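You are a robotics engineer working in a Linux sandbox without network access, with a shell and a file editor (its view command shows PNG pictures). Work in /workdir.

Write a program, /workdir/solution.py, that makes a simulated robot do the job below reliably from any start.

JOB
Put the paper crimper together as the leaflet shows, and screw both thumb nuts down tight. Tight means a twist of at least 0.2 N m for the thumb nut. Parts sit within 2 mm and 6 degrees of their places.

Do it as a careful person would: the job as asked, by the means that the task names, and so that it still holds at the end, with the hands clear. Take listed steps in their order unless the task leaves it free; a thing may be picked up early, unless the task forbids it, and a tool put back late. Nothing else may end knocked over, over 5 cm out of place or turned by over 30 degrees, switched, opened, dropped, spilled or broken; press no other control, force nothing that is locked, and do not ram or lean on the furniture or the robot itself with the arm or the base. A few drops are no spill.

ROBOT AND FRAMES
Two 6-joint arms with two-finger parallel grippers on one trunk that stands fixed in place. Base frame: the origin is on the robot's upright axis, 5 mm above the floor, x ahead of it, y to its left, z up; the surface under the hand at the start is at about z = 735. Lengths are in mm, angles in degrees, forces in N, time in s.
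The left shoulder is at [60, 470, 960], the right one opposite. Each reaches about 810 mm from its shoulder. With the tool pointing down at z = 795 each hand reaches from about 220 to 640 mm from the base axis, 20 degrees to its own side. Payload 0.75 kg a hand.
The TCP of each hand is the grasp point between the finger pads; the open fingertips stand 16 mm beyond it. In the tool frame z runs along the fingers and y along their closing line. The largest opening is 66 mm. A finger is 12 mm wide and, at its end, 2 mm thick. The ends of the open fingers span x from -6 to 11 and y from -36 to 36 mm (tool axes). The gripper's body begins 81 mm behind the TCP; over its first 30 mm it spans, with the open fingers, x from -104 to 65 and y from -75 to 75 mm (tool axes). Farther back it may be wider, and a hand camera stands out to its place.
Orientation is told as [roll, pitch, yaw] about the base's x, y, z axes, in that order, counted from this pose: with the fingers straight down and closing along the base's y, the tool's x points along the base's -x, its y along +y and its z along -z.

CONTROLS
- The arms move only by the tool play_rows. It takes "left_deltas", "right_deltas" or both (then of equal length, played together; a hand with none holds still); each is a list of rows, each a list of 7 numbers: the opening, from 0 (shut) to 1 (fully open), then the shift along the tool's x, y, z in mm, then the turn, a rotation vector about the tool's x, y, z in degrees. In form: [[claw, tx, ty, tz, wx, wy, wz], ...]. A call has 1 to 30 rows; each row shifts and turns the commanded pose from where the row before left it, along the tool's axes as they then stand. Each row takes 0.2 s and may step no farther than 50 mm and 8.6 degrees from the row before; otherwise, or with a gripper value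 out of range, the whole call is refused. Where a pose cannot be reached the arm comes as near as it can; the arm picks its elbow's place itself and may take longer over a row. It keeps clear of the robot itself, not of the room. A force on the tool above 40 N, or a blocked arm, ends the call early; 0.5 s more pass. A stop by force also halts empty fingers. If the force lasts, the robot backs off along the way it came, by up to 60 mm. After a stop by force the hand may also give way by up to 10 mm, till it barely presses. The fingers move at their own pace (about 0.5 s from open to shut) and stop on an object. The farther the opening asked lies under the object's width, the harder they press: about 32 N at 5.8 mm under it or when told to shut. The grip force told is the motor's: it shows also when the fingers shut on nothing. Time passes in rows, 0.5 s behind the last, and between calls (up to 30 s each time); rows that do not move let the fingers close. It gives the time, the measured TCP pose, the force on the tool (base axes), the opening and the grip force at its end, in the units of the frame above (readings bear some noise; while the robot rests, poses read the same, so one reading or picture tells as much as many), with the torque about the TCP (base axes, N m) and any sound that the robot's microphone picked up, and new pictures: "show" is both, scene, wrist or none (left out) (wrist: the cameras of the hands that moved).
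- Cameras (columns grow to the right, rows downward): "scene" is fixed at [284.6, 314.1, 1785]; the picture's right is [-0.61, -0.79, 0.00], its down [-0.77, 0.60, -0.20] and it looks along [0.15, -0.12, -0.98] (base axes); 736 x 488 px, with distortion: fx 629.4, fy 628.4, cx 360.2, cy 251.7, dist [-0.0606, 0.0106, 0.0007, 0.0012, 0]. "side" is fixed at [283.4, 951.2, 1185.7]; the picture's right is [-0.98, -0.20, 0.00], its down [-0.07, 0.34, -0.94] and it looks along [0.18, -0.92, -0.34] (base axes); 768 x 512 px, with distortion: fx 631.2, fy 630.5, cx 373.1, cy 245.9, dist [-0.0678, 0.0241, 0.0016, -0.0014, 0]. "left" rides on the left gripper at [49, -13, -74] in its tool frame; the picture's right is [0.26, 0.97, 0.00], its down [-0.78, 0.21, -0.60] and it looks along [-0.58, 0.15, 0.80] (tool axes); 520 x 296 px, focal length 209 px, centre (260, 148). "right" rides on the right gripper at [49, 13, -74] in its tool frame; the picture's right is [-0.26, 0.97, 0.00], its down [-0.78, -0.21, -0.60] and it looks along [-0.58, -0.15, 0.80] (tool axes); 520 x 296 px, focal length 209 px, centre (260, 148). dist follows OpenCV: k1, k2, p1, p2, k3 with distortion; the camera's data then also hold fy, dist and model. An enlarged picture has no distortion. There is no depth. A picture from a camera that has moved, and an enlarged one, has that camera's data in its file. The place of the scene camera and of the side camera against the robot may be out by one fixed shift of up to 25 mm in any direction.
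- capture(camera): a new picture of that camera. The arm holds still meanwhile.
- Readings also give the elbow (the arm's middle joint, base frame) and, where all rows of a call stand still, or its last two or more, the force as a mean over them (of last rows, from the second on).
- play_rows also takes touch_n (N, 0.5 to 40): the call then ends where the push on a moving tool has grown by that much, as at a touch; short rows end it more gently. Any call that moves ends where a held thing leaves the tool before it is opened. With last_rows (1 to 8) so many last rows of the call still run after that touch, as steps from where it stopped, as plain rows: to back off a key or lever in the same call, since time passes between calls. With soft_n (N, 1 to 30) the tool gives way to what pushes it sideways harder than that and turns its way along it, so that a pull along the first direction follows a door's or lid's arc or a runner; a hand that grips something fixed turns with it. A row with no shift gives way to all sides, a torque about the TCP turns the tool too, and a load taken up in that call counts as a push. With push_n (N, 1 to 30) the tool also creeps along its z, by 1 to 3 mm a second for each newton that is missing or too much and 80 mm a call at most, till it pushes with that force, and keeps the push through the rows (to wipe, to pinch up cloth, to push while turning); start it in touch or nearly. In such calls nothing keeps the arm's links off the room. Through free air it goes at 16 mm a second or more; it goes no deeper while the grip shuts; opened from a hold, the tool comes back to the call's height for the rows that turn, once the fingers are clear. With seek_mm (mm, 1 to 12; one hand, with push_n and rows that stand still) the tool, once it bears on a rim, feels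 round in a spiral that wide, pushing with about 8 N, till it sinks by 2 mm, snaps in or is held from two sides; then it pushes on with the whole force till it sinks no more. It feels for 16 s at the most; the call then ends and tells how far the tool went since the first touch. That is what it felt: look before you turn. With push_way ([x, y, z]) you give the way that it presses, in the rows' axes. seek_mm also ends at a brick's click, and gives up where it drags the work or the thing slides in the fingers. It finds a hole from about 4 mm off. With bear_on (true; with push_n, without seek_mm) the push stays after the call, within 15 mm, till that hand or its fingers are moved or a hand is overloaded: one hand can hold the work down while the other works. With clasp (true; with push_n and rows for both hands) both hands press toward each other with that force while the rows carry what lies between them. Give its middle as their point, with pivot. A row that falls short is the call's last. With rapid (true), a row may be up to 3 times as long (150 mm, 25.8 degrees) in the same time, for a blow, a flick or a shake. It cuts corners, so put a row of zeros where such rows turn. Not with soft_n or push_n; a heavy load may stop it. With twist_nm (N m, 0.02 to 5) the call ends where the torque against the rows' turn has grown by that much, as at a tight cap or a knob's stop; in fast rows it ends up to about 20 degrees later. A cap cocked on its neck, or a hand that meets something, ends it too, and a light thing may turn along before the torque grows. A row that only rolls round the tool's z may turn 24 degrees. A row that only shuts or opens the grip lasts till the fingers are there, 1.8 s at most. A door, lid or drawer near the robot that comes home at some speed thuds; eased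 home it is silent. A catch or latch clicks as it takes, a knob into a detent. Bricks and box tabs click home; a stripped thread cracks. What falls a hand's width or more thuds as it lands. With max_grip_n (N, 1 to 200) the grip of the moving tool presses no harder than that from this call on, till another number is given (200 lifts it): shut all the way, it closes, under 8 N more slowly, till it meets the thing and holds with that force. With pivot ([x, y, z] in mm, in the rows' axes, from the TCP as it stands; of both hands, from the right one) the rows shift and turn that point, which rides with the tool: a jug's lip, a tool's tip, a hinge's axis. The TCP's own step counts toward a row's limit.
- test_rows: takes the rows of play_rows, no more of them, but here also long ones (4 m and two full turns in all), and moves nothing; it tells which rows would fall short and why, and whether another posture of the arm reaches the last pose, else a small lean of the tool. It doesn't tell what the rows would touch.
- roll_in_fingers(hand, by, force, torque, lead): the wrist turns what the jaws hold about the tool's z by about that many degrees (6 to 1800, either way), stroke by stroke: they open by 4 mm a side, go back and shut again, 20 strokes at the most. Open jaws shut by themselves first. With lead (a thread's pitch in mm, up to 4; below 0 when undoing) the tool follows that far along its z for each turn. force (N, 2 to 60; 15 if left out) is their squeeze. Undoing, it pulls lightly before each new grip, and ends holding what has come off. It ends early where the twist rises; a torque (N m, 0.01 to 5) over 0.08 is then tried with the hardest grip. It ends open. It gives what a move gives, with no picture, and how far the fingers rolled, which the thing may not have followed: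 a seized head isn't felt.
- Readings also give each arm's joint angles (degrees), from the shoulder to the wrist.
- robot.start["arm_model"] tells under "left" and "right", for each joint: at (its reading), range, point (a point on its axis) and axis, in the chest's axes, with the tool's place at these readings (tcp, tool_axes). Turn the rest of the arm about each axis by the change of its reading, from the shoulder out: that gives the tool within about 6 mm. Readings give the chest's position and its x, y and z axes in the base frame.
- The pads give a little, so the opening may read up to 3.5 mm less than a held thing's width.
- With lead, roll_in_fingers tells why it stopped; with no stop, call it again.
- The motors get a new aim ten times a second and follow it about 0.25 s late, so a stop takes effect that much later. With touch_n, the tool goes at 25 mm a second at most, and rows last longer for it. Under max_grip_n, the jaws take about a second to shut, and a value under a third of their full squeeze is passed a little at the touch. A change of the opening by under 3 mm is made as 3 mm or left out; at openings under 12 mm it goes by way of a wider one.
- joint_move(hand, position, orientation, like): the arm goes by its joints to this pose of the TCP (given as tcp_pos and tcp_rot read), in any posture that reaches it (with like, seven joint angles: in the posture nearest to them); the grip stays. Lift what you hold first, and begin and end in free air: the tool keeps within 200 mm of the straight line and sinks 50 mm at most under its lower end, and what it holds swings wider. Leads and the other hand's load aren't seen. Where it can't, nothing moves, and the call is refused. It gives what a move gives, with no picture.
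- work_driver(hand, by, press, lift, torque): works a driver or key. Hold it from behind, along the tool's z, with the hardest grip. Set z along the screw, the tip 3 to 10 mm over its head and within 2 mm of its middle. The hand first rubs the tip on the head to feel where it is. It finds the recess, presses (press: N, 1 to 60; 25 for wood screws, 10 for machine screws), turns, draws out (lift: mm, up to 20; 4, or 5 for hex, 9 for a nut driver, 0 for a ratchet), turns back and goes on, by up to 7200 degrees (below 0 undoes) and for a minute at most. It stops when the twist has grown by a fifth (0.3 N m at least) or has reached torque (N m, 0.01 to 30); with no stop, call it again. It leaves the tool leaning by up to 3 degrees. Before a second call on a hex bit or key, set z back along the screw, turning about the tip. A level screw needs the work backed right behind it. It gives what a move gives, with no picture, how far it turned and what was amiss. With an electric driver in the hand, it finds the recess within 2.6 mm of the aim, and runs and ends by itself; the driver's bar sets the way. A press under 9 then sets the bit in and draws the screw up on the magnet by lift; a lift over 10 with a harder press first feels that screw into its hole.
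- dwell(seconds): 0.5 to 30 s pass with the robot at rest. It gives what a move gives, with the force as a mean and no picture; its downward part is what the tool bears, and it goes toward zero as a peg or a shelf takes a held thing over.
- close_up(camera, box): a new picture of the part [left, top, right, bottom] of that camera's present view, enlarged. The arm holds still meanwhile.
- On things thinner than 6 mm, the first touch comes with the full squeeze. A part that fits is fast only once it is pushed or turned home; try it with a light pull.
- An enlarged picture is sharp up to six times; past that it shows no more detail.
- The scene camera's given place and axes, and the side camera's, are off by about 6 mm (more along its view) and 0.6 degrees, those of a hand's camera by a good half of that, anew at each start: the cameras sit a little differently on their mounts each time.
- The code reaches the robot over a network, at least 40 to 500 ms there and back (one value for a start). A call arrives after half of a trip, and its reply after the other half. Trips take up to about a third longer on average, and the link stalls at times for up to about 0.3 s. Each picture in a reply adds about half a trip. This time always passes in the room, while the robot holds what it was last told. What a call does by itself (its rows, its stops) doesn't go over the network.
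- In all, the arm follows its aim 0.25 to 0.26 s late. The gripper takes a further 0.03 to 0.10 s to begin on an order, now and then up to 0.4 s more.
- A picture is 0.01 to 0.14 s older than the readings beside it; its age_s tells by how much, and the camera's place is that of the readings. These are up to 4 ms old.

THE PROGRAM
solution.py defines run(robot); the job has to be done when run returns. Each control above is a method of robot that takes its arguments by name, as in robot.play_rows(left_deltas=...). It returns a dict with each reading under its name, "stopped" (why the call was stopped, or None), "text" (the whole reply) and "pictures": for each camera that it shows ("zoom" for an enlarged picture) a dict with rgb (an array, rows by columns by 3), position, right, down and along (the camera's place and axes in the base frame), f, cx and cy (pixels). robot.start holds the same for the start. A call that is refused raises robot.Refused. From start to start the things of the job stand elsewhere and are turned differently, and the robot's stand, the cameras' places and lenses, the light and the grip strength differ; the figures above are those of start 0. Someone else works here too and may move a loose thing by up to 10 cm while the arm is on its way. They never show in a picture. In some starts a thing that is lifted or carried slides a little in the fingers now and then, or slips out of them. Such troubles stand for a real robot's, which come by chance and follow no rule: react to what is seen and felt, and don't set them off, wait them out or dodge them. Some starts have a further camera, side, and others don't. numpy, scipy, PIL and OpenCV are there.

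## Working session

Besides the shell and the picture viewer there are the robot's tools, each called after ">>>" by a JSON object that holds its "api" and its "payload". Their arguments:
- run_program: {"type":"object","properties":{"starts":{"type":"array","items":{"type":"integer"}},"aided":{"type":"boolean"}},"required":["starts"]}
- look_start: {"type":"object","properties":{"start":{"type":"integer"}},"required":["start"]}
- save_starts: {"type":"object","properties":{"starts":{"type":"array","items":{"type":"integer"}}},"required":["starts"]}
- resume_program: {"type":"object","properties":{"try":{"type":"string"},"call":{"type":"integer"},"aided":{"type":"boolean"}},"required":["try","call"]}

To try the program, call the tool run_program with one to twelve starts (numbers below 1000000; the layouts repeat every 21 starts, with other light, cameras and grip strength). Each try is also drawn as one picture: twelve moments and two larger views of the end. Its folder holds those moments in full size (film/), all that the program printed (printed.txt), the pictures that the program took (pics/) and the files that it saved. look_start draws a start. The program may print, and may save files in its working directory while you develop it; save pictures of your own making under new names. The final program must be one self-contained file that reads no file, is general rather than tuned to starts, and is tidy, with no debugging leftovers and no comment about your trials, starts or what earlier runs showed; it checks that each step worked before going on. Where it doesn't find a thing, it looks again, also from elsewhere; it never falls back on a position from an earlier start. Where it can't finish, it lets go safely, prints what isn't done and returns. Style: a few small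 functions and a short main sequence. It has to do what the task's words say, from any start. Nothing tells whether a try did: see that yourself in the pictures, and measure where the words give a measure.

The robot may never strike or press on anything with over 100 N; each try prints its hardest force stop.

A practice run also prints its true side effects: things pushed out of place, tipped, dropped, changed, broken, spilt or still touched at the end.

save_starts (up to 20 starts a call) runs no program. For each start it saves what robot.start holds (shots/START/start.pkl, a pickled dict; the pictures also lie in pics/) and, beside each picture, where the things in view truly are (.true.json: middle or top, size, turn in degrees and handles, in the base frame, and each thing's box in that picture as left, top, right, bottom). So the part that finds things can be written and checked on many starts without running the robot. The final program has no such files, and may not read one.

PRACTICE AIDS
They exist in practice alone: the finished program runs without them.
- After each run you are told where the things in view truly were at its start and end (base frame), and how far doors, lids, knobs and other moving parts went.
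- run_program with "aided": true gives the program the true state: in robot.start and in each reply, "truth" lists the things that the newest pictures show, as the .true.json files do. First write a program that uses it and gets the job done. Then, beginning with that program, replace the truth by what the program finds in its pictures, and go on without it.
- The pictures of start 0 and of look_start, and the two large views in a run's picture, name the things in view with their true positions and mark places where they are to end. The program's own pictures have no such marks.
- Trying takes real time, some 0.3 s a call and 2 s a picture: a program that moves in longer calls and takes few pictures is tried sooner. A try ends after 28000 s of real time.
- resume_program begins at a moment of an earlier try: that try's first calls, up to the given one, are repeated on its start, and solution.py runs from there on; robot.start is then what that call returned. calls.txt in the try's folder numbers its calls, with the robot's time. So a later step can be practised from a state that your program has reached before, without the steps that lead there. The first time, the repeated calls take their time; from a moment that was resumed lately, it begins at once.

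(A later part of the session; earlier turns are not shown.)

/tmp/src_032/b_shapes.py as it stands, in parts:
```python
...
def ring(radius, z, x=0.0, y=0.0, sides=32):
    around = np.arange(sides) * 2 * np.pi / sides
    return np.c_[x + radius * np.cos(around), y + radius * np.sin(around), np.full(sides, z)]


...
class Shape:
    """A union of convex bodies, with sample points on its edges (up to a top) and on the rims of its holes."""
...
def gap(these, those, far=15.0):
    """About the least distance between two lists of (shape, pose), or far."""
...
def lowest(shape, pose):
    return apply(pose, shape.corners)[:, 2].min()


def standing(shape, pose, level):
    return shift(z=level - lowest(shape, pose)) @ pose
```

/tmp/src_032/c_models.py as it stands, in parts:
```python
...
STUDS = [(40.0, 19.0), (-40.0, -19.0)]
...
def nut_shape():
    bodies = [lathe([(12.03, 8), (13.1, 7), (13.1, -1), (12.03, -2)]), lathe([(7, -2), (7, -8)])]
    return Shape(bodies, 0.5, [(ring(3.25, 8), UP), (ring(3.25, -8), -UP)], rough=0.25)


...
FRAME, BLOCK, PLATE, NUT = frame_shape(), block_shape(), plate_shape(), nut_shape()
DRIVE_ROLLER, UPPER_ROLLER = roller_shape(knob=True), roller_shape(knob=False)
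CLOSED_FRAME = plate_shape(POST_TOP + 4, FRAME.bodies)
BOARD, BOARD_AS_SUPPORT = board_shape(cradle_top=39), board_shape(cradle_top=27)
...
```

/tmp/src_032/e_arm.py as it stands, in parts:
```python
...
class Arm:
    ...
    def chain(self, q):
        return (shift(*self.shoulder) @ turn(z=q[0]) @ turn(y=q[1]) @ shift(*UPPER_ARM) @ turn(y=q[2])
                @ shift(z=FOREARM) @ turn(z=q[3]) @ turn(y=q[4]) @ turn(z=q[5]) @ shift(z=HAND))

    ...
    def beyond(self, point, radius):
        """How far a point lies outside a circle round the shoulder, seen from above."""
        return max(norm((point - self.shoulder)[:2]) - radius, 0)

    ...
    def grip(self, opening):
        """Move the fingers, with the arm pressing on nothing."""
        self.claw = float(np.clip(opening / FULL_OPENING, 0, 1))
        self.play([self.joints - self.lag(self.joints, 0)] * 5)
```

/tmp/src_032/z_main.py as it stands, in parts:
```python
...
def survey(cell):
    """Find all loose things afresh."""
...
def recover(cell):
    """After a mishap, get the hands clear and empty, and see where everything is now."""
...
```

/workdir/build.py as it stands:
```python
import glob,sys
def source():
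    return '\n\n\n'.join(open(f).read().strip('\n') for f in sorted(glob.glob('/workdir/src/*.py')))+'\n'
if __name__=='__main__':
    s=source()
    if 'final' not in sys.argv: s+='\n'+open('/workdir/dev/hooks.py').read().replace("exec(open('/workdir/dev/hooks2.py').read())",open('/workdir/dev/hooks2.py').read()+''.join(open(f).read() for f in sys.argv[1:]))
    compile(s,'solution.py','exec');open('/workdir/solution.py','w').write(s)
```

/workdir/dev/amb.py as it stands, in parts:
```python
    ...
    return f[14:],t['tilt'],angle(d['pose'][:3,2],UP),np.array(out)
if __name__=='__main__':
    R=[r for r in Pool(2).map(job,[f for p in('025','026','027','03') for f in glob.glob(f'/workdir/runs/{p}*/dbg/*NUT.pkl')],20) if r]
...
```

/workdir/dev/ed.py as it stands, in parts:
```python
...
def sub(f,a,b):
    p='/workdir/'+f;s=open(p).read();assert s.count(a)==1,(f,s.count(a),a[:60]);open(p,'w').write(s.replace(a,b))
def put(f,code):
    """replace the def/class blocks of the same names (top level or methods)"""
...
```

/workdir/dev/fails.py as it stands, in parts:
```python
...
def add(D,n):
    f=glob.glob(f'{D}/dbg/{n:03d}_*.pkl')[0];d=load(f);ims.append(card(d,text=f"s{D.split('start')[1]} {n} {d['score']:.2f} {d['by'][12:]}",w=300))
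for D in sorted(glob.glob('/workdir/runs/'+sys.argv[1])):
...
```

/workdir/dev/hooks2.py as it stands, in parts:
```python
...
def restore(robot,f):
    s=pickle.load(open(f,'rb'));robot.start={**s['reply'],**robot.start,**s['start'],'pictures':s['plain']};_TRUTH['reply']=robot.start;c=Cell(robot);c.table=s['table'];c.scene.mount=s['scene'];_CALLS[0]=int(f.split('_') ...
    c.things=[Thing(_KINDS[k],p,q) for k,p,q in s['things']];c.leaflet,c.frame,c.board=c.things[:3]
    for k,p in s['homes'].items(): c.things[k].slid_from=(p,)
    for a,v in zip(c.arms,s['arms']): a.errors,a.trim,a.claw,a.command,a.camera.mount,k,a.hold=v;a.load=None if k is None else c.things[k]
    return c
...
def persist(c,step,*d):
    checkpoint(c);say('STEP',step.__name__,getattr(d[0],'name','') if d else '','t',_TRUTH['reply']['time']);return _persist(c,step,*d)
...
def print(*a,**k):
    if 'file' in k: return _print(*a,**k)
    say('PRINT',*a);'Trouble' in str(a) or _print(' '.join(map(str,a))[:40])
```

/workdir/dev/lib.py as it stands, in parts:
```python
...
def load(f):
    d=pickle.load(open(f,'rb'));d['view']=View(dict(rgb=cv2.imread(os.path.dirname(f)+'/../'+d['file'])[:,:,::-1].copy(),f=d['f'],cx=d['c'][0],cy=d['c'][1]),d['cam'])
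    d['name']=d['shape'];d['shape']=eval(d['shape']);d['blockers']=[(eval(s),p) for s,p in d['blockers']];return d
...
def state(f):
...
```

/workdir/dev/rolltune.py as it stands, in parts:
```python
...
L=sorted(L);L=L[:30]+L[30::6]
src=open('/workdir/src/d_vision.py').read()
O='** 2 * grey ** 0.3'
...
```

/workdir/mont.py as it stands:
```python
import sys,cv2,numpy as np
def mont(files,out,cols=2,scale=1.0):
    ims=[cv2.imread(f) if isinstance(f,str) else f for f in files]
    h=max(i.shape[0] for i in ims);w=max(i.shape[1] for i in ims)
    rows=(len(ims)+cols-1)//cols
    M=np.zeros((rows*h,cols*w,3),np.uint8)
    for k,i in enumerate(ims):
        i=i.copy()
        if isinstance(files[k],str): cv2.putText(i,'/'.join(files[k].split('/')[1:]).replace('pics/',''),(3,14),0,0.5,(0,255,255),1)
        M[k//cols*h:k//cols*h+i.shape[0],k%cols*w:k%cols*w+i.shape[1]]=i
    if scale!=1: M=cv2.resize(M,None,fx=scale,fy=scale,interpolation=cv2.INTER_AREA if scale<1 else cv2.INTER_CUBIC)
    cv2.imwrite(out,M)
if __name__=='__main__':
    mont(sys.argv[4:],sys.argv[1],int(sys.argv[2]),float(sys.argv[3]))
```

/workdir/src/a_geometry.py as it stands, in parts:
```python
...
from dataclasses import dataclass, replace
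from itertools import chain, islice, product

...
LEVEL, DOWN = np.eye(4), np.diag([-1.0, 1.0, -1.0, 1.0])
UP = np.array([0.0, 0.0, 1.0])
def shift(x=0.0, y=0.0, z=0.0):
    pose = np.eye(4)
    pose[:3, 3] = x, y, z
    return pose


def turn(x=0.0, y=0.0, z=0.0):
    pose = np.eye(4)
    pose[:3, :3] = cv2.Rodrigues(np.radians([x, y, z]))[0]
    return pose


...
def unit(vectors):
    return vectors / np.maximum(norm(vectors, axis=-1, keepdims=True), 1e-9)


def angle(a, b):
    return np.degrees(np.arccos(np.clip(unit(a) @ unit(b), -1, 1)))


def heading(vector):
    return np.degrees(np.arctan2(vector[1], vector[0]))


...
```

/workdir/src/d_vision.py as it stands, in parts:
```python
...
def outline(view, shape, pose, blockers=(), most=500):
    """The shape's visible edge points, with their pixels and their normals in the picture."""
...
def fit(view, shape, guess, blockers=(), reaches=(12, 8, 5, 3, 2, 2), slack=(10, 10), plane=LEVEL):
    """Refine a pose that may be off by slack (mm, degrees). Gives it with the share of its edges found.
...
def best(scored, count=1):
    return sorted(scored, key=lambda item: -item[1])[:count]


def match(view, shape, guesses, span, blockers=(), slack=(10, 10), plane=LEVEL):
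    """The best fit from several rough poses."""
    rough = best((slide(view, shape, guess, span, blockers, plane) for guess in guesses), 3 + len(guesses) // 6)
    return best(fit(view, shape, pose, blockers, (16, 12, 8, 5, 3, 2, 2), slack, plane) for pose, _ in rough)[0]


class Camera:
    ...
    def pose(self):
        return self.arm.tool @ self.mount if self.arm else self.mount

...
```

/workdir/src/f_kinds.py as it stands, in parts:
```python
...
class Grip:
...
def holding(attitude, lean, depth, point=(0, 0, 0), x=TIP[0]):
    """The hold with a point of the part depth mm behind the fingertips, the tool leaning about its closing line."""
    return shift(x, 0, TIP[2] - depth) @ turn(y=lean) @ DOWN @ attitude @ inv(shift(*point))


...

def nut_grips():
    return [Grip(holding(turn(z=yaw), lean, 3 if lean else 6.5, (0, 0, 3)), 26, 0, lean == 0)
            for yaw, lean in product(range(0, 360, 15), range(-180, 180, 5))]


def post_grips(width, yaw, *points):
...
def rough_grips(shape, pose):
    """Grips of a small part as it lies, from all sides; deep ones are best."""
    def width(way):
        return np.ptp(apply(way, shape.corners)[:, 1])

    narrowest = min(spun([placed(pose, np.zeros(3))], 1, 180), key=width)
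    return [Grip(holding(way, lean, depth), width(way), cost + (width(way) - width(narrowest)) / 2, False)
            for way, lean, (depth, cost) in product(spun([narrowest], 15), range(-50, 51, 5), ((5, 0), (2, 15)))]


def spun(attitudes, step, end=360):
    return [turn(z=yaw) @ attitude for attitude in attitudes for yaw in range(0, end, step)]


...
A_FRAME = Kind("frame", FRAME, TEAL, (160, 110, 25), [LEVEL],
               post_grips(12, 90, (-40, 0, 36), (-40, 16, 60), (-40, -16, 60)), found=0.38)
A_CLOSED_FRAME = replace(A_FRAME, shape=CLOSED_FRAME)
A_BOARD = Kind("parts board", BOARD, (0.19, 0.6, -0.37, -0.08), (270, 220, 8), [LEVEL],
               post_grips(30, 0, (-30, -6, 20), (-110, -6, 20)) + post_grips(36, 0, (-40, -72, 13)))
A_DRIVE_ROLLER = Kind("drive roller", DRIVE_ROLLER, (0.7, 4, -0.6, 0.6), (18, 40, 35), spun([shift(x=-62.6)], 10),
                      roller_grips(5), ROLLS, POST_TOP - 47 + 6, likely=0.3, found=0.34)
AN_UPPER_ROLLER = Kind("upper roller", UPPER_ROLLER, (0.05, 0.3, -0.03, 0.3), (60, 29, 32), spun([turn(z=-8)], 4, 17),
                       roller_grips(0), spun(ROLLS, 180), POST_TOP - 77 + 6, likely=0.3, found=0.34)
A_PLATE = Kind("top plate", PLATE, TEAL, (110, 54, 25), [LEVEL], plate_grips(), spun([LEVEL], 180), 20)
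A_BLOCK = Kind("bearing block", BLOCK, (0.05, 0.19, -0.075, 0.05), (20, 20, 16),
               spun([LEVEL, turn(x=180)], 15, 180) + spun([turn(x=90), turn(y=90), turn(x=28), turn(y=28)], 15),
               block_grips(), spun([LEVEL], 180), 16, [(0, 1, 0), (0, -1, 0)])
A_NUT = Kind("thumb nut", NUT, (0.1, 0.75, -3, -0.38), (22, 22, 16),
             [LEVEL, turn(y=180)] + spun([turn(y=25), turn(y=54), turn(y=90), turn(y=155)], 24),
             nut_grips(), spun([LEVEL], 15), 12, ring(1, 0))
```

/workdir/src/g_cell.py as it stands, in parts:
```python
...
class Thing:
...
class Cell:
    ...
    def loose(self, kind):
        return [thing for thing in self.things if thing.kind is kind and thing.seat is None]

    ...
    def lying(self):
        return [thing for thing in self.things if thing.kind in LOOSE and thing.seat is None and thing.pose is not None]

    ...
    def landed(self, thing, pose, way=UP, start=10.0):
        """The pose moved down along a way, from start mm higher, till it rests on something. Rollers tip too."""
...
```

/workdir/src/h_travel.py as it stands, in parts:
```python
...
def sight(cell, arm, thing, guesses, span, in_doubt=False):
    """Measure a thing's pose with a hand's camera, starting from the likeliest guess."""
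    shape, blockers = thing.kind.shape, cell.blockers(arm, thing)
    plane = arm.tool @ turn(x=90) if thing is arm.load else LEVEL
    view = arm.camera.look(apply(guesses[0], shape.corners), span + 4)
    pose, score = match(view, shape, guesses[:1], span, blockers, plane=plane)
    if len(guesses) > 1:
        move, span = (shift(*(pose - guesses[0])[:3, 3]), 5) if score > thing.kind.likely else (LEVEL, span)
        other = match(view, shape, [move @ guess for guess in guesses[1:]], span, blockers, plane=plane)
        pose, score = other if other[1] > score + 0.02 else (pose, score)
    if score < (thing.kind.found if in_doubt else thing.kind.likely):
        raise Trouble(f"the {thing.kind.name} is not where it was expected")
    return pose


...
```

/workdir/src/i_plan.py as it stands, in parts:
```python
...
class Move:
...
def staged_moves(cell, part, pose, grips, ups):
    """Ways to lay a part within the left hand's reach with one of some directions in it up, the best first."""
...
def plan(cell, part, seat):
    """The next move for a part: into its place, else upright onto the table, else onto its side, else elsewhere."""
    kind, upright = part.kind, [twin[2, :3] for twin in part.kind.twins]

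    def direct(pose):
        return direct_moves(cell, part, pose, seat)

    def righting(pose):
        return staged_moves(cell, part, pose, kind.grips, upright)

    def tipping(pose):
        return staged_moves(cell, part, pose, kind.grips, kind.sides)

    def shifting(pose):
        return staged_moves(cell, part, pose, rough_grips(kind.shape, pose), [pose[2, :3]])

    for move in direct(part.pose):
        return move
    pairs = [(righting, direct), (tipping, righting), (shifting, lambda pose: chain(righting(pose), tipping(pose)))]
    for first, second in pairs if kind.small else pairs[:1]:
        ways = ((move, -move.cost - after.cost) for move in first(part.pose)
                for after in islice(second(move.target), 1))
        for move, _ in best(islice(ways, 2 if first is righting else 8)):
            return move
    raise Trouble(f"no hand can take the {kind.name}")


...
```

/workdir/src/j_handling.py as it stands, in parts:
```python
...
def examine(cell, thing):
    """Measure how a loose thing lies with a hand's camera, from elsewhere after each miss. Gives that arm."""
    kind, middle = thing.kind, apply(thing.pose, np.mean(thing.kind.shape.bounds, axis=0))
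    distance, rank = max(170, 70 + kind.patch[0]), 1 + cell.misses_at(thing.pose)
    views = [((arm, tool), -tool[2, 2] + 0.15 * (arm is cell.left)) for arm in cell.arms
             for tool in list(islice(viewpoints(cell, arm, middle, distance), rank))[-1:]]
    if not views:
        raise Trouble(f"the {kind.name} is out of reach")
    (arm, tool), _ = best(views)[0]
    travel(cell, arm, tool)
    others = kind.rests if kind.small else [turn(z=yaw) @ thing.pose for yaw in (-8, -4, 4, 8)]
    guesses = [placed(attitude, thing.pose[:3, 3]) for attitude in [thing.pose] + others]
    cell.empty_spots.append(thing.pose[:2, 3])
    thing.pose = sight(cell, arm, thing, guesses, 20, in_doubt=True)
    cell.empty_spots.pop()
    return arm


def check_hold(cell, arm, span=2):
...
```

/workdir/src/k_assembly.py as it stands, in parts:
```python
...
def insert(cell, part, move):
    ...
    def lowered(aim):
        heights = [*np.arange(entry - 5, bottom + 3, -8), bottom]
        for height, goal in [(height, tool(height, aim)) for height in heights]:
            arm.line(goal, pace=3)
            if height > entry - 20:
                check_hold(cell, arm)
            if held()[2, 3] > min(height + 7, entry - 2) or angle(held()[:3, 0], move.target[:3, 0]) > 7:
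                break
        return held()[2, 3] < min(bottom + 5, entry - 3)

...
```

```bash
cd /workdir/dev; python - <<'E'
from ed import *
sub('src/c_models.py','''    return Shape(bodies, 0.5, [(ring(3.25, 8), UP), (ring(3.25, -8), -UP)], rough=0.25)''','''    return Shape(bodies, 0.5, [(ring(3.25, 8), UP), (ring(3.25, -8), -UP), (ring(4.1, -8), -UP)], rough=0.25)''')
sub('src/d_vision.py','''def match(view,''','''def fullest(view, shape, fits, blockers):
    """The fit that accounts for the most edges: an attitude that shows few of them gets a good score too cheaply."""
    return max(fits, key=lambda each: (each[1] - 0.35) * len(outline(view, shape, each[0], blockers, np.inf)[0]))


def match(view,''')
sub('src/d_vision.py','''    return best(fit(view, shape, pose, blockers, (16, 12, 8, 5, 3, 2, 2), slack, plane) for pose, _ in rough)[0]''','''    fits = [fit(view, shape, pose, blockers, (16, 12, 8, 5, 3, 2, 2), slack, plane) for pose, _ in rough]
    return fullest(view, shape, fits, blockers)''')
sub('src/h_travel.py','''(shift(*(pose - guesses[0])[:3, 3]), 5) if''','''(shift(*(pose - guesses[0])[:3, 3]), 8) if''')
sub('src/h_travel.py','''other if other[1] > score + 0.02 else (pose, score)''','''fullest(view, shape, [(pose, score + 0.02), other], blockers)''')
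E
cat > resight.py <<'E'
# re-run sight() on saved pictures; list where the result differs from the logged one or from the truth
from lib import *
from multiprocessing import Pool
from types import SimpleNamespace as NS
cv2.setNumThreads(1)
K={'NUT':A_NUT,'BLOCK':A_BLOCK,'PLATE':A_PLATE,'DRIVE_ROLLER':A_DRIVE_ROLLER,'UPPER_ROLLER':AN_UPPER_ROLLER,'FRAME':A_FRAME,'BOARD':A_BOARD,'CLOSED_FRAME':A_CLOSED_FRAME}
def job(f):
    d=pickle.load(open(f,'rb'))
    if not d.get('by','').endswith(sys.argv[2]) or len(d['guesses'])<2 or not d.get('truth'): return
    n=int(f.split('/')[-1][:3]);e=load(f.replace(f'/{n:03d}_'+d['shape'],f'/{n-1:03d}_'+d['shape']));k=K[d['shape']];th=Thing(k)
    arm=NS(tool=e['slack'][1]@turn(x=-90),load=th if sys.argv[2]=='check_hold' else None,camera=NS(look=lambda *a:e['view']))
    old=(d if d['score']>e['score']+.02 else e)
    try: p=sight(NS(blockers=lambda *a:e['blockers']),arm,th,e['guesses']+[shift(*(e['guesses'][0]-e['pose'])[:3,3]*(e['score']>k.likely))@g for g in d['guesses']],e['span'],sys.argv[2]=='examine')
    except Trouble: p=None
    T=[t['tilt'] for t in d['truth'] if t['name'].endswith(k.name) and norm(np.array(t['centre'])-d['pose'][:3,3])<25]
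    return f[14:-4],T,old['pose'],old['score'],p
if __name__=='__main__':
    F=sorted(f for p in sys.argv[1].split(',') for f in glob.glob(f'/workdir/runs/{p}*/dbg/*.pkl'))[::int(sys.argv[3])]
    R=[r for r in Pool(2).map(job,F,20) if r];print(len(R))
    for f,T,o,s,p in R:
        a=angle(o[:3,2],UP)
        if p is None: print(f,T,f'old {a:.0f} {s:.2f} NOW FAILS');continue
        b=angle(p[:3,2],UP);m=norm((p-o)[:3,3])
        if m>1.2 or 'ROLL' not in f and (abs(a-b)>4 or T and abs(b-T[0])>8): print(f,T,f'old {a:.0f} {s:.2f} new {b:.0f} moved {m:.1f}')
E
time OMP_NUM_THREADS=1 python resight.py 032,034 examine 1
```

```text
357
032_start112/dbg/242_NUT [170] old 179 0.68 new 179 moved 0.4
032_start113/dbg/184_BLOCK [] old 95 0.13 NOW FAILS
032_start113/dbg/328_NUT [180] old 1 0.70 new 179 moved 5.7
032_start113/dbg/334_NUT [180] old 1 0.65 new 179 moved 5.3
032_start113/dbg/340_NUT [180] old 1 0.65 new 180 moved 5.3
032_start113/dbg/346_NUT [180] old 1 0.68 new 179 moved 5.0
032_start113/dbg/352_NUT [180] old 1 0.65 new 179 moved 5.3
032_start113/dbg/360_NUT [180] old 1 0.67 new 180 moved 5.6
032_start113/dbg/366_NUT [179] old 1 0.67 new 179 moved 5.3
032_start113/dbg/372_NUT [180] old 1 0.68 new 179 moved 5.0
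032_start114/dbg/070_DRIVE_ROLLER [86] old 4 0.44 new 4 moved 2.2
032_start117/dbg/091_DRIVE_ROLLER [86] old 4 0.55 new 4 moved 2.3
032_start118/dbg/089_BOARD [0] old 0 0.92 new 1 moved 2.0
032_start118/dbg/114_DRIVE_ROLLER [90] old 0 0.48 new 0 moved 1.4
032_start118/dbg/208_NUT [] old 55 0.08 NOW FAILS
032_start118/dbg/297_BOARD [] old 0 0.96 new 0 moved 2.1
032_start119/dbg/086_BOARD [0] old 0 0.90 new 0 moved 1.6
032_start119/dbg/116_DRIVE_ROLLER [86] old 4 0.53 new 4 moved 1.8
032_start121/dbg/092_BOARD [0] old 0 0.84 new 0 moved 2.0
032_start121/dbg/140_UPPER_ROLLER [90] old 0 0.56 new 0 moved 1.4
032_start122/dbg/064_BOARD [0] old 0 0.94 new 1 moved 2.0
034_start127/dbg/350_BOARD [0] old 0 0.83 new 1 moved 1.6
034_start128/dbg/223_NUT [155] old 26 0.56 new 155 moved 5.9
034_start128/dbg/243_NUT [180] old 1 0.67 new 180 moved 5.3
034_start128/dbg/250_NUT [180] old 1 0.68 new 180 moved 5.0
034_start128/dbg/256_NUT [179] old 1 0.67 new 180 moved 5.4
034_start128/dbg/262_NUT [180] old 1 0.68 new 180 moved 5.3
034_start128/dbg/268_NUT [179] old 1 0.68 new 179 moved 5.0
034_start128/dbg/274_NUT [180] old 1 0.68 new 180 moved 5.4
034_start134/dbg/124_DRIVE_ROLLER [86] old 4 0.52 new 4 moved 2.3
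034_start138/dbg/094_DRIVE_ROLLER [86] old 4 0.47 new 4 moved 2.1
real	2m8.803s
user	4m9.468s
sys	0m4.532s
```

```bash
cd /workdir/dev; OMP_NUM_THREADS=1 python resight.py 032,034 check_hold 3; cat > pl2.py <<'E'
from lib import *
import os
print(sorted(int(f.split('_')[-1][:-4]) for f in glob.glob('../runs/034_start135/state_*')))
for run,st,n,kind,seat in (('034_start128',581,236,A_NUT,shift(*STUDS[1],114)),('034_start135',252,127,A_BLOCK,shift(40,0,90))):
    c=state(f'{run}/state_{st}');p0=pickle.load(open(glob.glob(f'../runs/{run}/dbg/{n}_*.pkl')[0],'rb'))['pose'];part=min(c.loose(kind),key=lambda t:norm((t.pose-p0)[:3,3]))
    print('table',c.table,'lowest',lowest(kind.shape,p0),'landed by',(c.landed(part,p0)-p0)[2,3])
    for dz in (-2,-1,0,1,2,3):
        part.pose=shift(z=dz)@p0;t=time.time()
        try: m=plan(c,part,seat);print(dz,m.arm.name,'lean',round(angle(-(part.pose@inv(m.grip.hold))[:3,2],UP)),'w',round(m.grip.width),'cost',round(m.cost),m.final,'tilt',round(angle(m.target[:3,2],UP)),round(time.time()-t))
        except Trouble as e: print(dz,e,round(time.time()-t))
E
python pl2.py
```

```text
334
034_start128/dbg/254_NUT [179] old 1 0.79 new 1 moved 0.0
034_start128/dbg/260_NUT [179] old 0 0.79 new 0 moved 0.1
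034_start128/dbg/266_NUT [179] old 0 0.79 new 0 moved 0.0
034_start128/dbg/272_NUT [179] old 0 0.80 new 0 moved 0.0
034_start128/dbg/278_NUT [179] old 0 0.78 new 0 moved 0.0
034_start131/dbg/097_UPPER_ROLLER [90] old 20 0.52 new 21 moved 1.5
[0, 101, 211, 252, 332, 391, 429, 665, 915]
table 747.0336653287422 lowest 745.3513190504989 landed by 1.682346278243358
-2 no hand can take the thumb nut 43
-1 no hand can take the thumb nut 40
0 no hand can take the thumb nut 39
1 no hand can take the thumb nut 38
2 left lean 29 w 26 cost 41 False tilt 100 3
3 left lean 39 w 26 cost 25 False tilt 90 6
table 729.7657279385103 lowest 735.2445039085943 landed by 2.5212240299159703
-2 no hand can take the bearing block 0
-1 no hand can take the bearing block 0
0 no hand can take the bearing block 1
1 right lean 40 w 26 cost 45 False tilt 0 6
2 right lean 40 w 26 cost 42 False tilt 0 6
3 right lean 40 w 29 cost 34 False tilt 0 5
```

```bash
cd /workdir/dev; python - <<'E'
from ed import *
put('src/f_kinds.py','''
def nut_grips():
    return [Grip(holding(turn(z=yaw), lean, depth + 3.5 * (lean == 0), (0, 0, 3)), 26, cost, lean == 0)
            for yaw, lean, (depth, cost) in product(range(0, 360, 15), range(-180, 180, 5), ((3, 0), (1, 8)))]
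''')
sub('src/f_kinds.py','''            for way, lean, (depth, cost) in product(spun([narrowest], 15), range(-50, 51, 5), ((5, 0), (2, 15)))]''','''            for way, lean, (depth, cost)
            in product(spun([narrowest], 15), range(-50, 51, 5), ((5, 0), (2, 15), (0, 30)))]''')
sub('src/j_handling.py','''    cell.empty_spots.pop()
''','''    cell.empty_spots.pop()
    if kind.small:      # it cannot lie sunk in what bears it
        thing.pose = shift(z=np.clip((cell.landed(thing, thing.pose) - thing.pose)[2, 3], 0, 4)) @ thing.pose
''')
E
cat > mc.py <<'E'
from lib import *
from multiprocessing import Pool
cv2.setNumThreads(1)
D=sorted(glob.glob('/workdir/runs/03[24]_start*'))
def job(seed):
    r=np.random.default_rng(seed);d=D[seed%len(D)];kind=[A_BLOCK,A_NUT][r.integers(2)]
    st=sorted(int(f.split('_')[-1][:-4]) for f in glob.glob(d+'/state_*'))[3 if kind is A_BLOCK else 6];c=state(f'{d[14:]}/state_{st}')
    L=[p for p in c.loose(kind) if p.pose is not None];part=L[r.integers(len(L))];home=part.pose[:3,3];k=r.integers(4)
    att=([LEVEL,turn(x=180),turn(x=90),turn(y=90)] if kind is A_BLOCK else [LEVEL,turn(y=180),turn(y=90),turn(y=50)])[k]
    for _ in range(99):
        p=c.landed(part,standing(kind.shape,shift(*home)@turn(z=r.uniform(0,360))@shift(x=r.uniform(10,70 if k else 100))@turn(z=r.uniform(0,360))@att,c.table),UP,130)
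        if lowest(kind.shape,p)<c.table+9.5 and p[0,3]>225: break
    part.pose=p;seat=shift(40,0,90) if kind is A_BLOCK else shift(*STUDS[0],114);t=time.time();out=[]
    info=f"{seed} {d[-3:]} {kind.name[-5:]} att{k} {p[:2,3].round()} h{lowest(kind.shape,p)-c.table:.0f} reach {min(a.beyond(p[:3,3],0) for a in c.arms):.0f} near {[(x.kind.name[-6:],round(g)) for x in c.things if x is not part and x.seat is None and x.pose is not None and (g:=gap([(kind.shape,shift(z=9*(x is c.board))@p)],[(x.kind.shape,x.pose)],40))<(8 if x is c.board else 40)]}"
    try:
        for _ in range(5):
            m=plan(c,part,seat);out.append(round(m.cost))
            if m.final: break
            up=m.target[2,:3];best_up=max([up]*(len(out)>9)+[np.array(u,float) for u in ([(0,0,1),(0,0,-1)]+list(kind.sides)+[(1,0,0),(-1,0,0)])],key=lambda u:u@up)
            if angle(up,best_up)>12: best_up=up
            part.pose=standing(kind.shape,m.target@turn(*unit(np.cross(best_up,up)+1e-9)*angle(best_up,up)),c.table)
        else: out.append('LOOP')
    except Trouble: out.append('FAIL')
    return info,out,round(time.time()-t)
if __name__=='__main__':
    R=Pool(2).map(job,eval(sys.argv[1]),1)
    for r in R:
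        if isinstance(r[1][-1],str): print(*r)
    print(len(R),'moves',np.bincount([len(r[1]) for r in R]),'time max',max(r[2] for r in R))
E
time OMP_NUM_THREADS=1 timeout 570 python mc.py 'range(96)'
```

```text
96 moves [ 0  7 40 42  7] time max 14
real	3m46.008s
user	7m20.076s
sys	0m0.296s
```

```bash
cd /workdir; cat > dev/x_res.py <<'E'
def run(robot):
    cell=restore(robot,'/workdir/runs/034_start128/state_581.pkl');survey(cell)
    persist(cell,fit_part,A_NUT,shift(*STUDS[1],114));recover(cell)
E
python build.py dev/x_res.py; cd dev; OMP_NUM_THREADS=1 timeout 575 python mc.py 'range(96,312)'
```

```text
153 120 b nut att2 [706. -85.] h0 reach 751 near [('eaflet', 8)] ['FAIL'] 1
198 117 block att3 [644. -21.] h8 reach 737 near [('eaflet', 26)] [43, 1, 1, 1, 1, 'LOOP'] 38
211 134 block att0 [ 705. -108.] h0 reach 741 near [('eaflet', 13)] ['FAIL'] 1
214 138 block att1 [671. -24.] h0 reach 756 near [('eaflet', 30)] ['FAIL'] 1
216 moves [  0  23 102  74  16   0   1] time max 38
```

>>> {"api": "resume_program", "payload": {"try": "034_start128", "call": 823, "aided": true}}

```text
start 128: the program ran to its end; ended at 1791 s after 93 calls; force stops 0; side effects: none; picture: runs/035_start128/film.png
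truly, at the start (base frame, mm): crimper frame middle [543.0, 294.0, 806.0], turned -116.0 degrees; drive roller middle [583.0, 78.0, 779.0], turned 90.0 degrees; upper roller middle [517.0, 85.0, 779.0], turned -88.0 degrees; bearing block middle [471.0, -113.0, 763.0], turned 106.0 degrees; bearing block middle [467.0, 159.0, 757.0], turned -16.0 degrees; top plate middle [450.0, 75.0, 771.0], turned -86.0 degrees; thumb nut middle [480.0, -185.0, 755.0], turned -153.0 degrees; thumb nut middle [303.0, -14.0, 755.0], turned 113.0 degrees; crimper parts board middle [526.0, 15.0, 767.0], turned -86.0 degrees
truly, at the end (base frame, mm): crimper frame middle [543.0, 294.0, 806.0], turned -115.0 degrees; drive roller middle [538.0, 285.0, 794.0], turned 154.0 degrees; upper roller middle [542.0, 294.0, 824.0], turned -25.0 degrees; bearing block middle [559.0, 330.0, 837.0], turned -115.0 degrees; bearing block middle [525.0, 258.0, 837.0], turned 65.0 degrees; top plate middle [542.0, 294.0, 849.0], turned 65.0 degrees; thumb nut middle [543.0, 339.0, 867.0], turned -69.0 degrees; thumb nut middle [543.0, 250.0, 861.0], turned 145.0 degrees
```

```bash
cd /workdir; grep -h "PICK\|SET_DOWN\|PRINT\|INSERT\|check_seat" runs/035_*/log.txt | cut -c1-200
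```

```text
[589] PICK thumb nut: [320.1  80.9 755.1] yaw -179.1 tilt 179.5 err [0.1 0.9 0.1] true yaw 134.0 tilt 180 | left lean 40 w 26 cost 31 final False t 1607.0
[602] SET_DOWN [320.   20.  760.1] yaw -0.0 tilt 90.0 t 1644.9
[614] PICK thumb nut: [319.   19.9 760.1] yaw 0.4 tilt 90.1 err [-0.   1.9  0.1] true yaw 0.0 tilt 90 | right lean 40 w 26 cost 20 final False t 1673.8
[628] SET_DOWN [320.  20. 755.] yaw -150.0 tilt 0.0 t 1705.5
[641] PICK thumb nut: [319.5  21.5 755.1] yaw -149.3 tilt 0.4 err [0.5 1.5 0.1] true yaw -100.0 tilt 0 | left lean 0 w 26 cost 0 final True t 1737.7
[651] INSERT open 24.4 slip [-0.   0.3  0.6 -0.  -0.   0. ] t 1757.2
[668]   check_seat nut d31 0.86 moved [-0.1 -0.1  3.  -0.5  0.2 -0.2] in frame [-40.1 -19.1 120. ] yaw -0.2 tilt 0.6
```

```bash
cd /workdir/dev; sed 's/            if m.final: break/            print(m.arm.name,part.pose[:3,3],part.pose[2,:3],heading(part.pose[:,0]),m.grip.width,m.target[:3,3],m.target[2,:3],heading(m.target[:,0]))\n            if m.final: break/' mc.py > mc2.py; python mc2.py '[198]'
```

```text
right [644.46 -20.83 762.38] [-1.  0.  0.] -45.89387873069119 16.027755023322676 [295.   -40.   754.88] [-1.  0.  0.] 63.77649701927348
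right [295.   -40.   754.88] [-1.  0.  0.] 63.77649701927348 16.02775502332268 [295.   -40.   754.88] [-1.  0.  0.] 63.77649701927346
right [295.   -40.   754.88] [-1.  0.  0.] 63.77649701927346 16.02775502332267 [295.   -40.   754.88] [-1.  0.  0.] 63.776497019273414
right [295.   -40.   754.88] [-1.  0.  0.] 63.776497019273414 16.027755023322662 [295.   -40.   754.88] [-1.  0.  0.] 63.77649701927339
right [295.   -40.   754.88] [-1.  0.  0.] 63.77649701927339 16.027755023322655 [295.   -40.   754.88] [-1.  0.  0.] 63.77649701927335
198 117 block att3 [644. -21.] h8 reach 737 near [('eaflet', 26)] [43, 1, 1, 1, 1, 'LOOP'] 38
1 moves [0 0 0 0 0 0 1] time max 38
```

```bash
cd /workdir/dev; cat > pl3.py <<'E'
from lib import *
c=state('032_start117/state_231');part=c.loose(A_BLOCK)[0];k=A_BLOCK;print([t.pose[:3,3] for t in c.lying()]);part=max(c.loose(A_BLOCK),key=lambda t:t.pose[0,3])
for yaw in (63.8,):
  pose=part.pose=standing(BLOCK,shift(295,-40)@turn(z=yaw)@turn(y=90),c.table)
  for m in staged_moves(c,part,pose,k.grips,k.sides):
    R=list(islice(staged_moves(c,part,m.target,k.grips,[UP]),1))
    print(m.arm.name,round(m.cost),m.grip.width,m.target[:3,3],m.target[2,:3],round(heading(m.target[:,0])),[(r.arm.name,round(r.cost)) for r in R])
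E
python pl3.py | cut -c1-120 | head -40
```

```text
[array([458.04,  32.42, 769.05]), array([ 477.64, -252.92,  753.05]), array([ 345.29, -216.17,  753.05]), array([ 426.74
right 19 16 [295.   -40.   756.05] [-0. -1. -0.] 120 []
right 19 16 [295.   -40.   756.05] [-0. -1. -0.] 90 []
right 20 16 [295.   -10.   756.86] [-0.09 -1.   -0.  ] 150 []
right 25 16 [295.   -40.   757.59] [-0.17 -0.98 -0.  ] 180 []
right 23 16 [295.   -40.   756.86] [-0.09 -1.   -0.  ] 120 []
right 23 16 [295.   -40.   756.86] [-0.09 -1.   -0.  ] 90 []
right 24 16 [295.   -10.   757.59] [-0.17 -0.98 -0.  ] 150 []
right 30 16 [320.    20.   757.59] [-0.17 -0.98  0.  ] 120 []
right 30 16 [295.   -40.   757.59] [-0.17 -0.98  0.  ] 150 []
right 30 16 [320.    20.   757.59] [-0.17 -0.98  0.  ] 90 []
right 27 16 [295.   -40.   757.59] [-0.17 -0.98 -0.  ] 120 []
right 27 16 [295.   -40.   757.59] [-0.17 -0.98 -0.  ] 90 []
```

```bash
cd /workdir/dev; python - <<'E'
from ed import *
sub('src/i_plan.py','''(shifting, lambda pose: chain(righting(pose), tipping(pose)))]''','''(shifting, righting), (tipping, shifting), (shifting, tipping)]''')
sub('src/a_geometry.py','import chain, islice','import islice')
sub('src/z_main.py','''    for _ in range(5):
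        examine''','''    for _ in range(7):
        examine''')
E
sed -i 's/for _ in range(5):/for _ in range(7):/' mc.py; sed 's/kind=\[A_BLOCK,A_NUT\]\[r.integers(2)\]/kind=A_BLOCK;r.integers(2)/; s/k=r.integers(4)/k=[3,1,3,3][r.integers(4)]/' mc.py > mc2.py; OMP_NUM_THREADS=1 timeout 575 python mc2.py '[198,*range(400,470)]'
```

```text
411 113 block att3 [ 744. -177.] h0 reach 744 near [] ['FAIL'] 1
451 134 block att1 [ 736. -202.] h0 reach 728 near [] ['FAIL'] 1
71 moves [ 0  2  0 34 33  2] time max 41
```

```bash
cd /workdir; python build.py final; rm -rf /tmp/src_036; cp -r src /tmp/src_036; python -c "import solution" && grep -n "truth\|open(\|pickle" solution.py; awk 'length>120' solution.py; wc -l solution.py
```

```text
1538 solution.py
```

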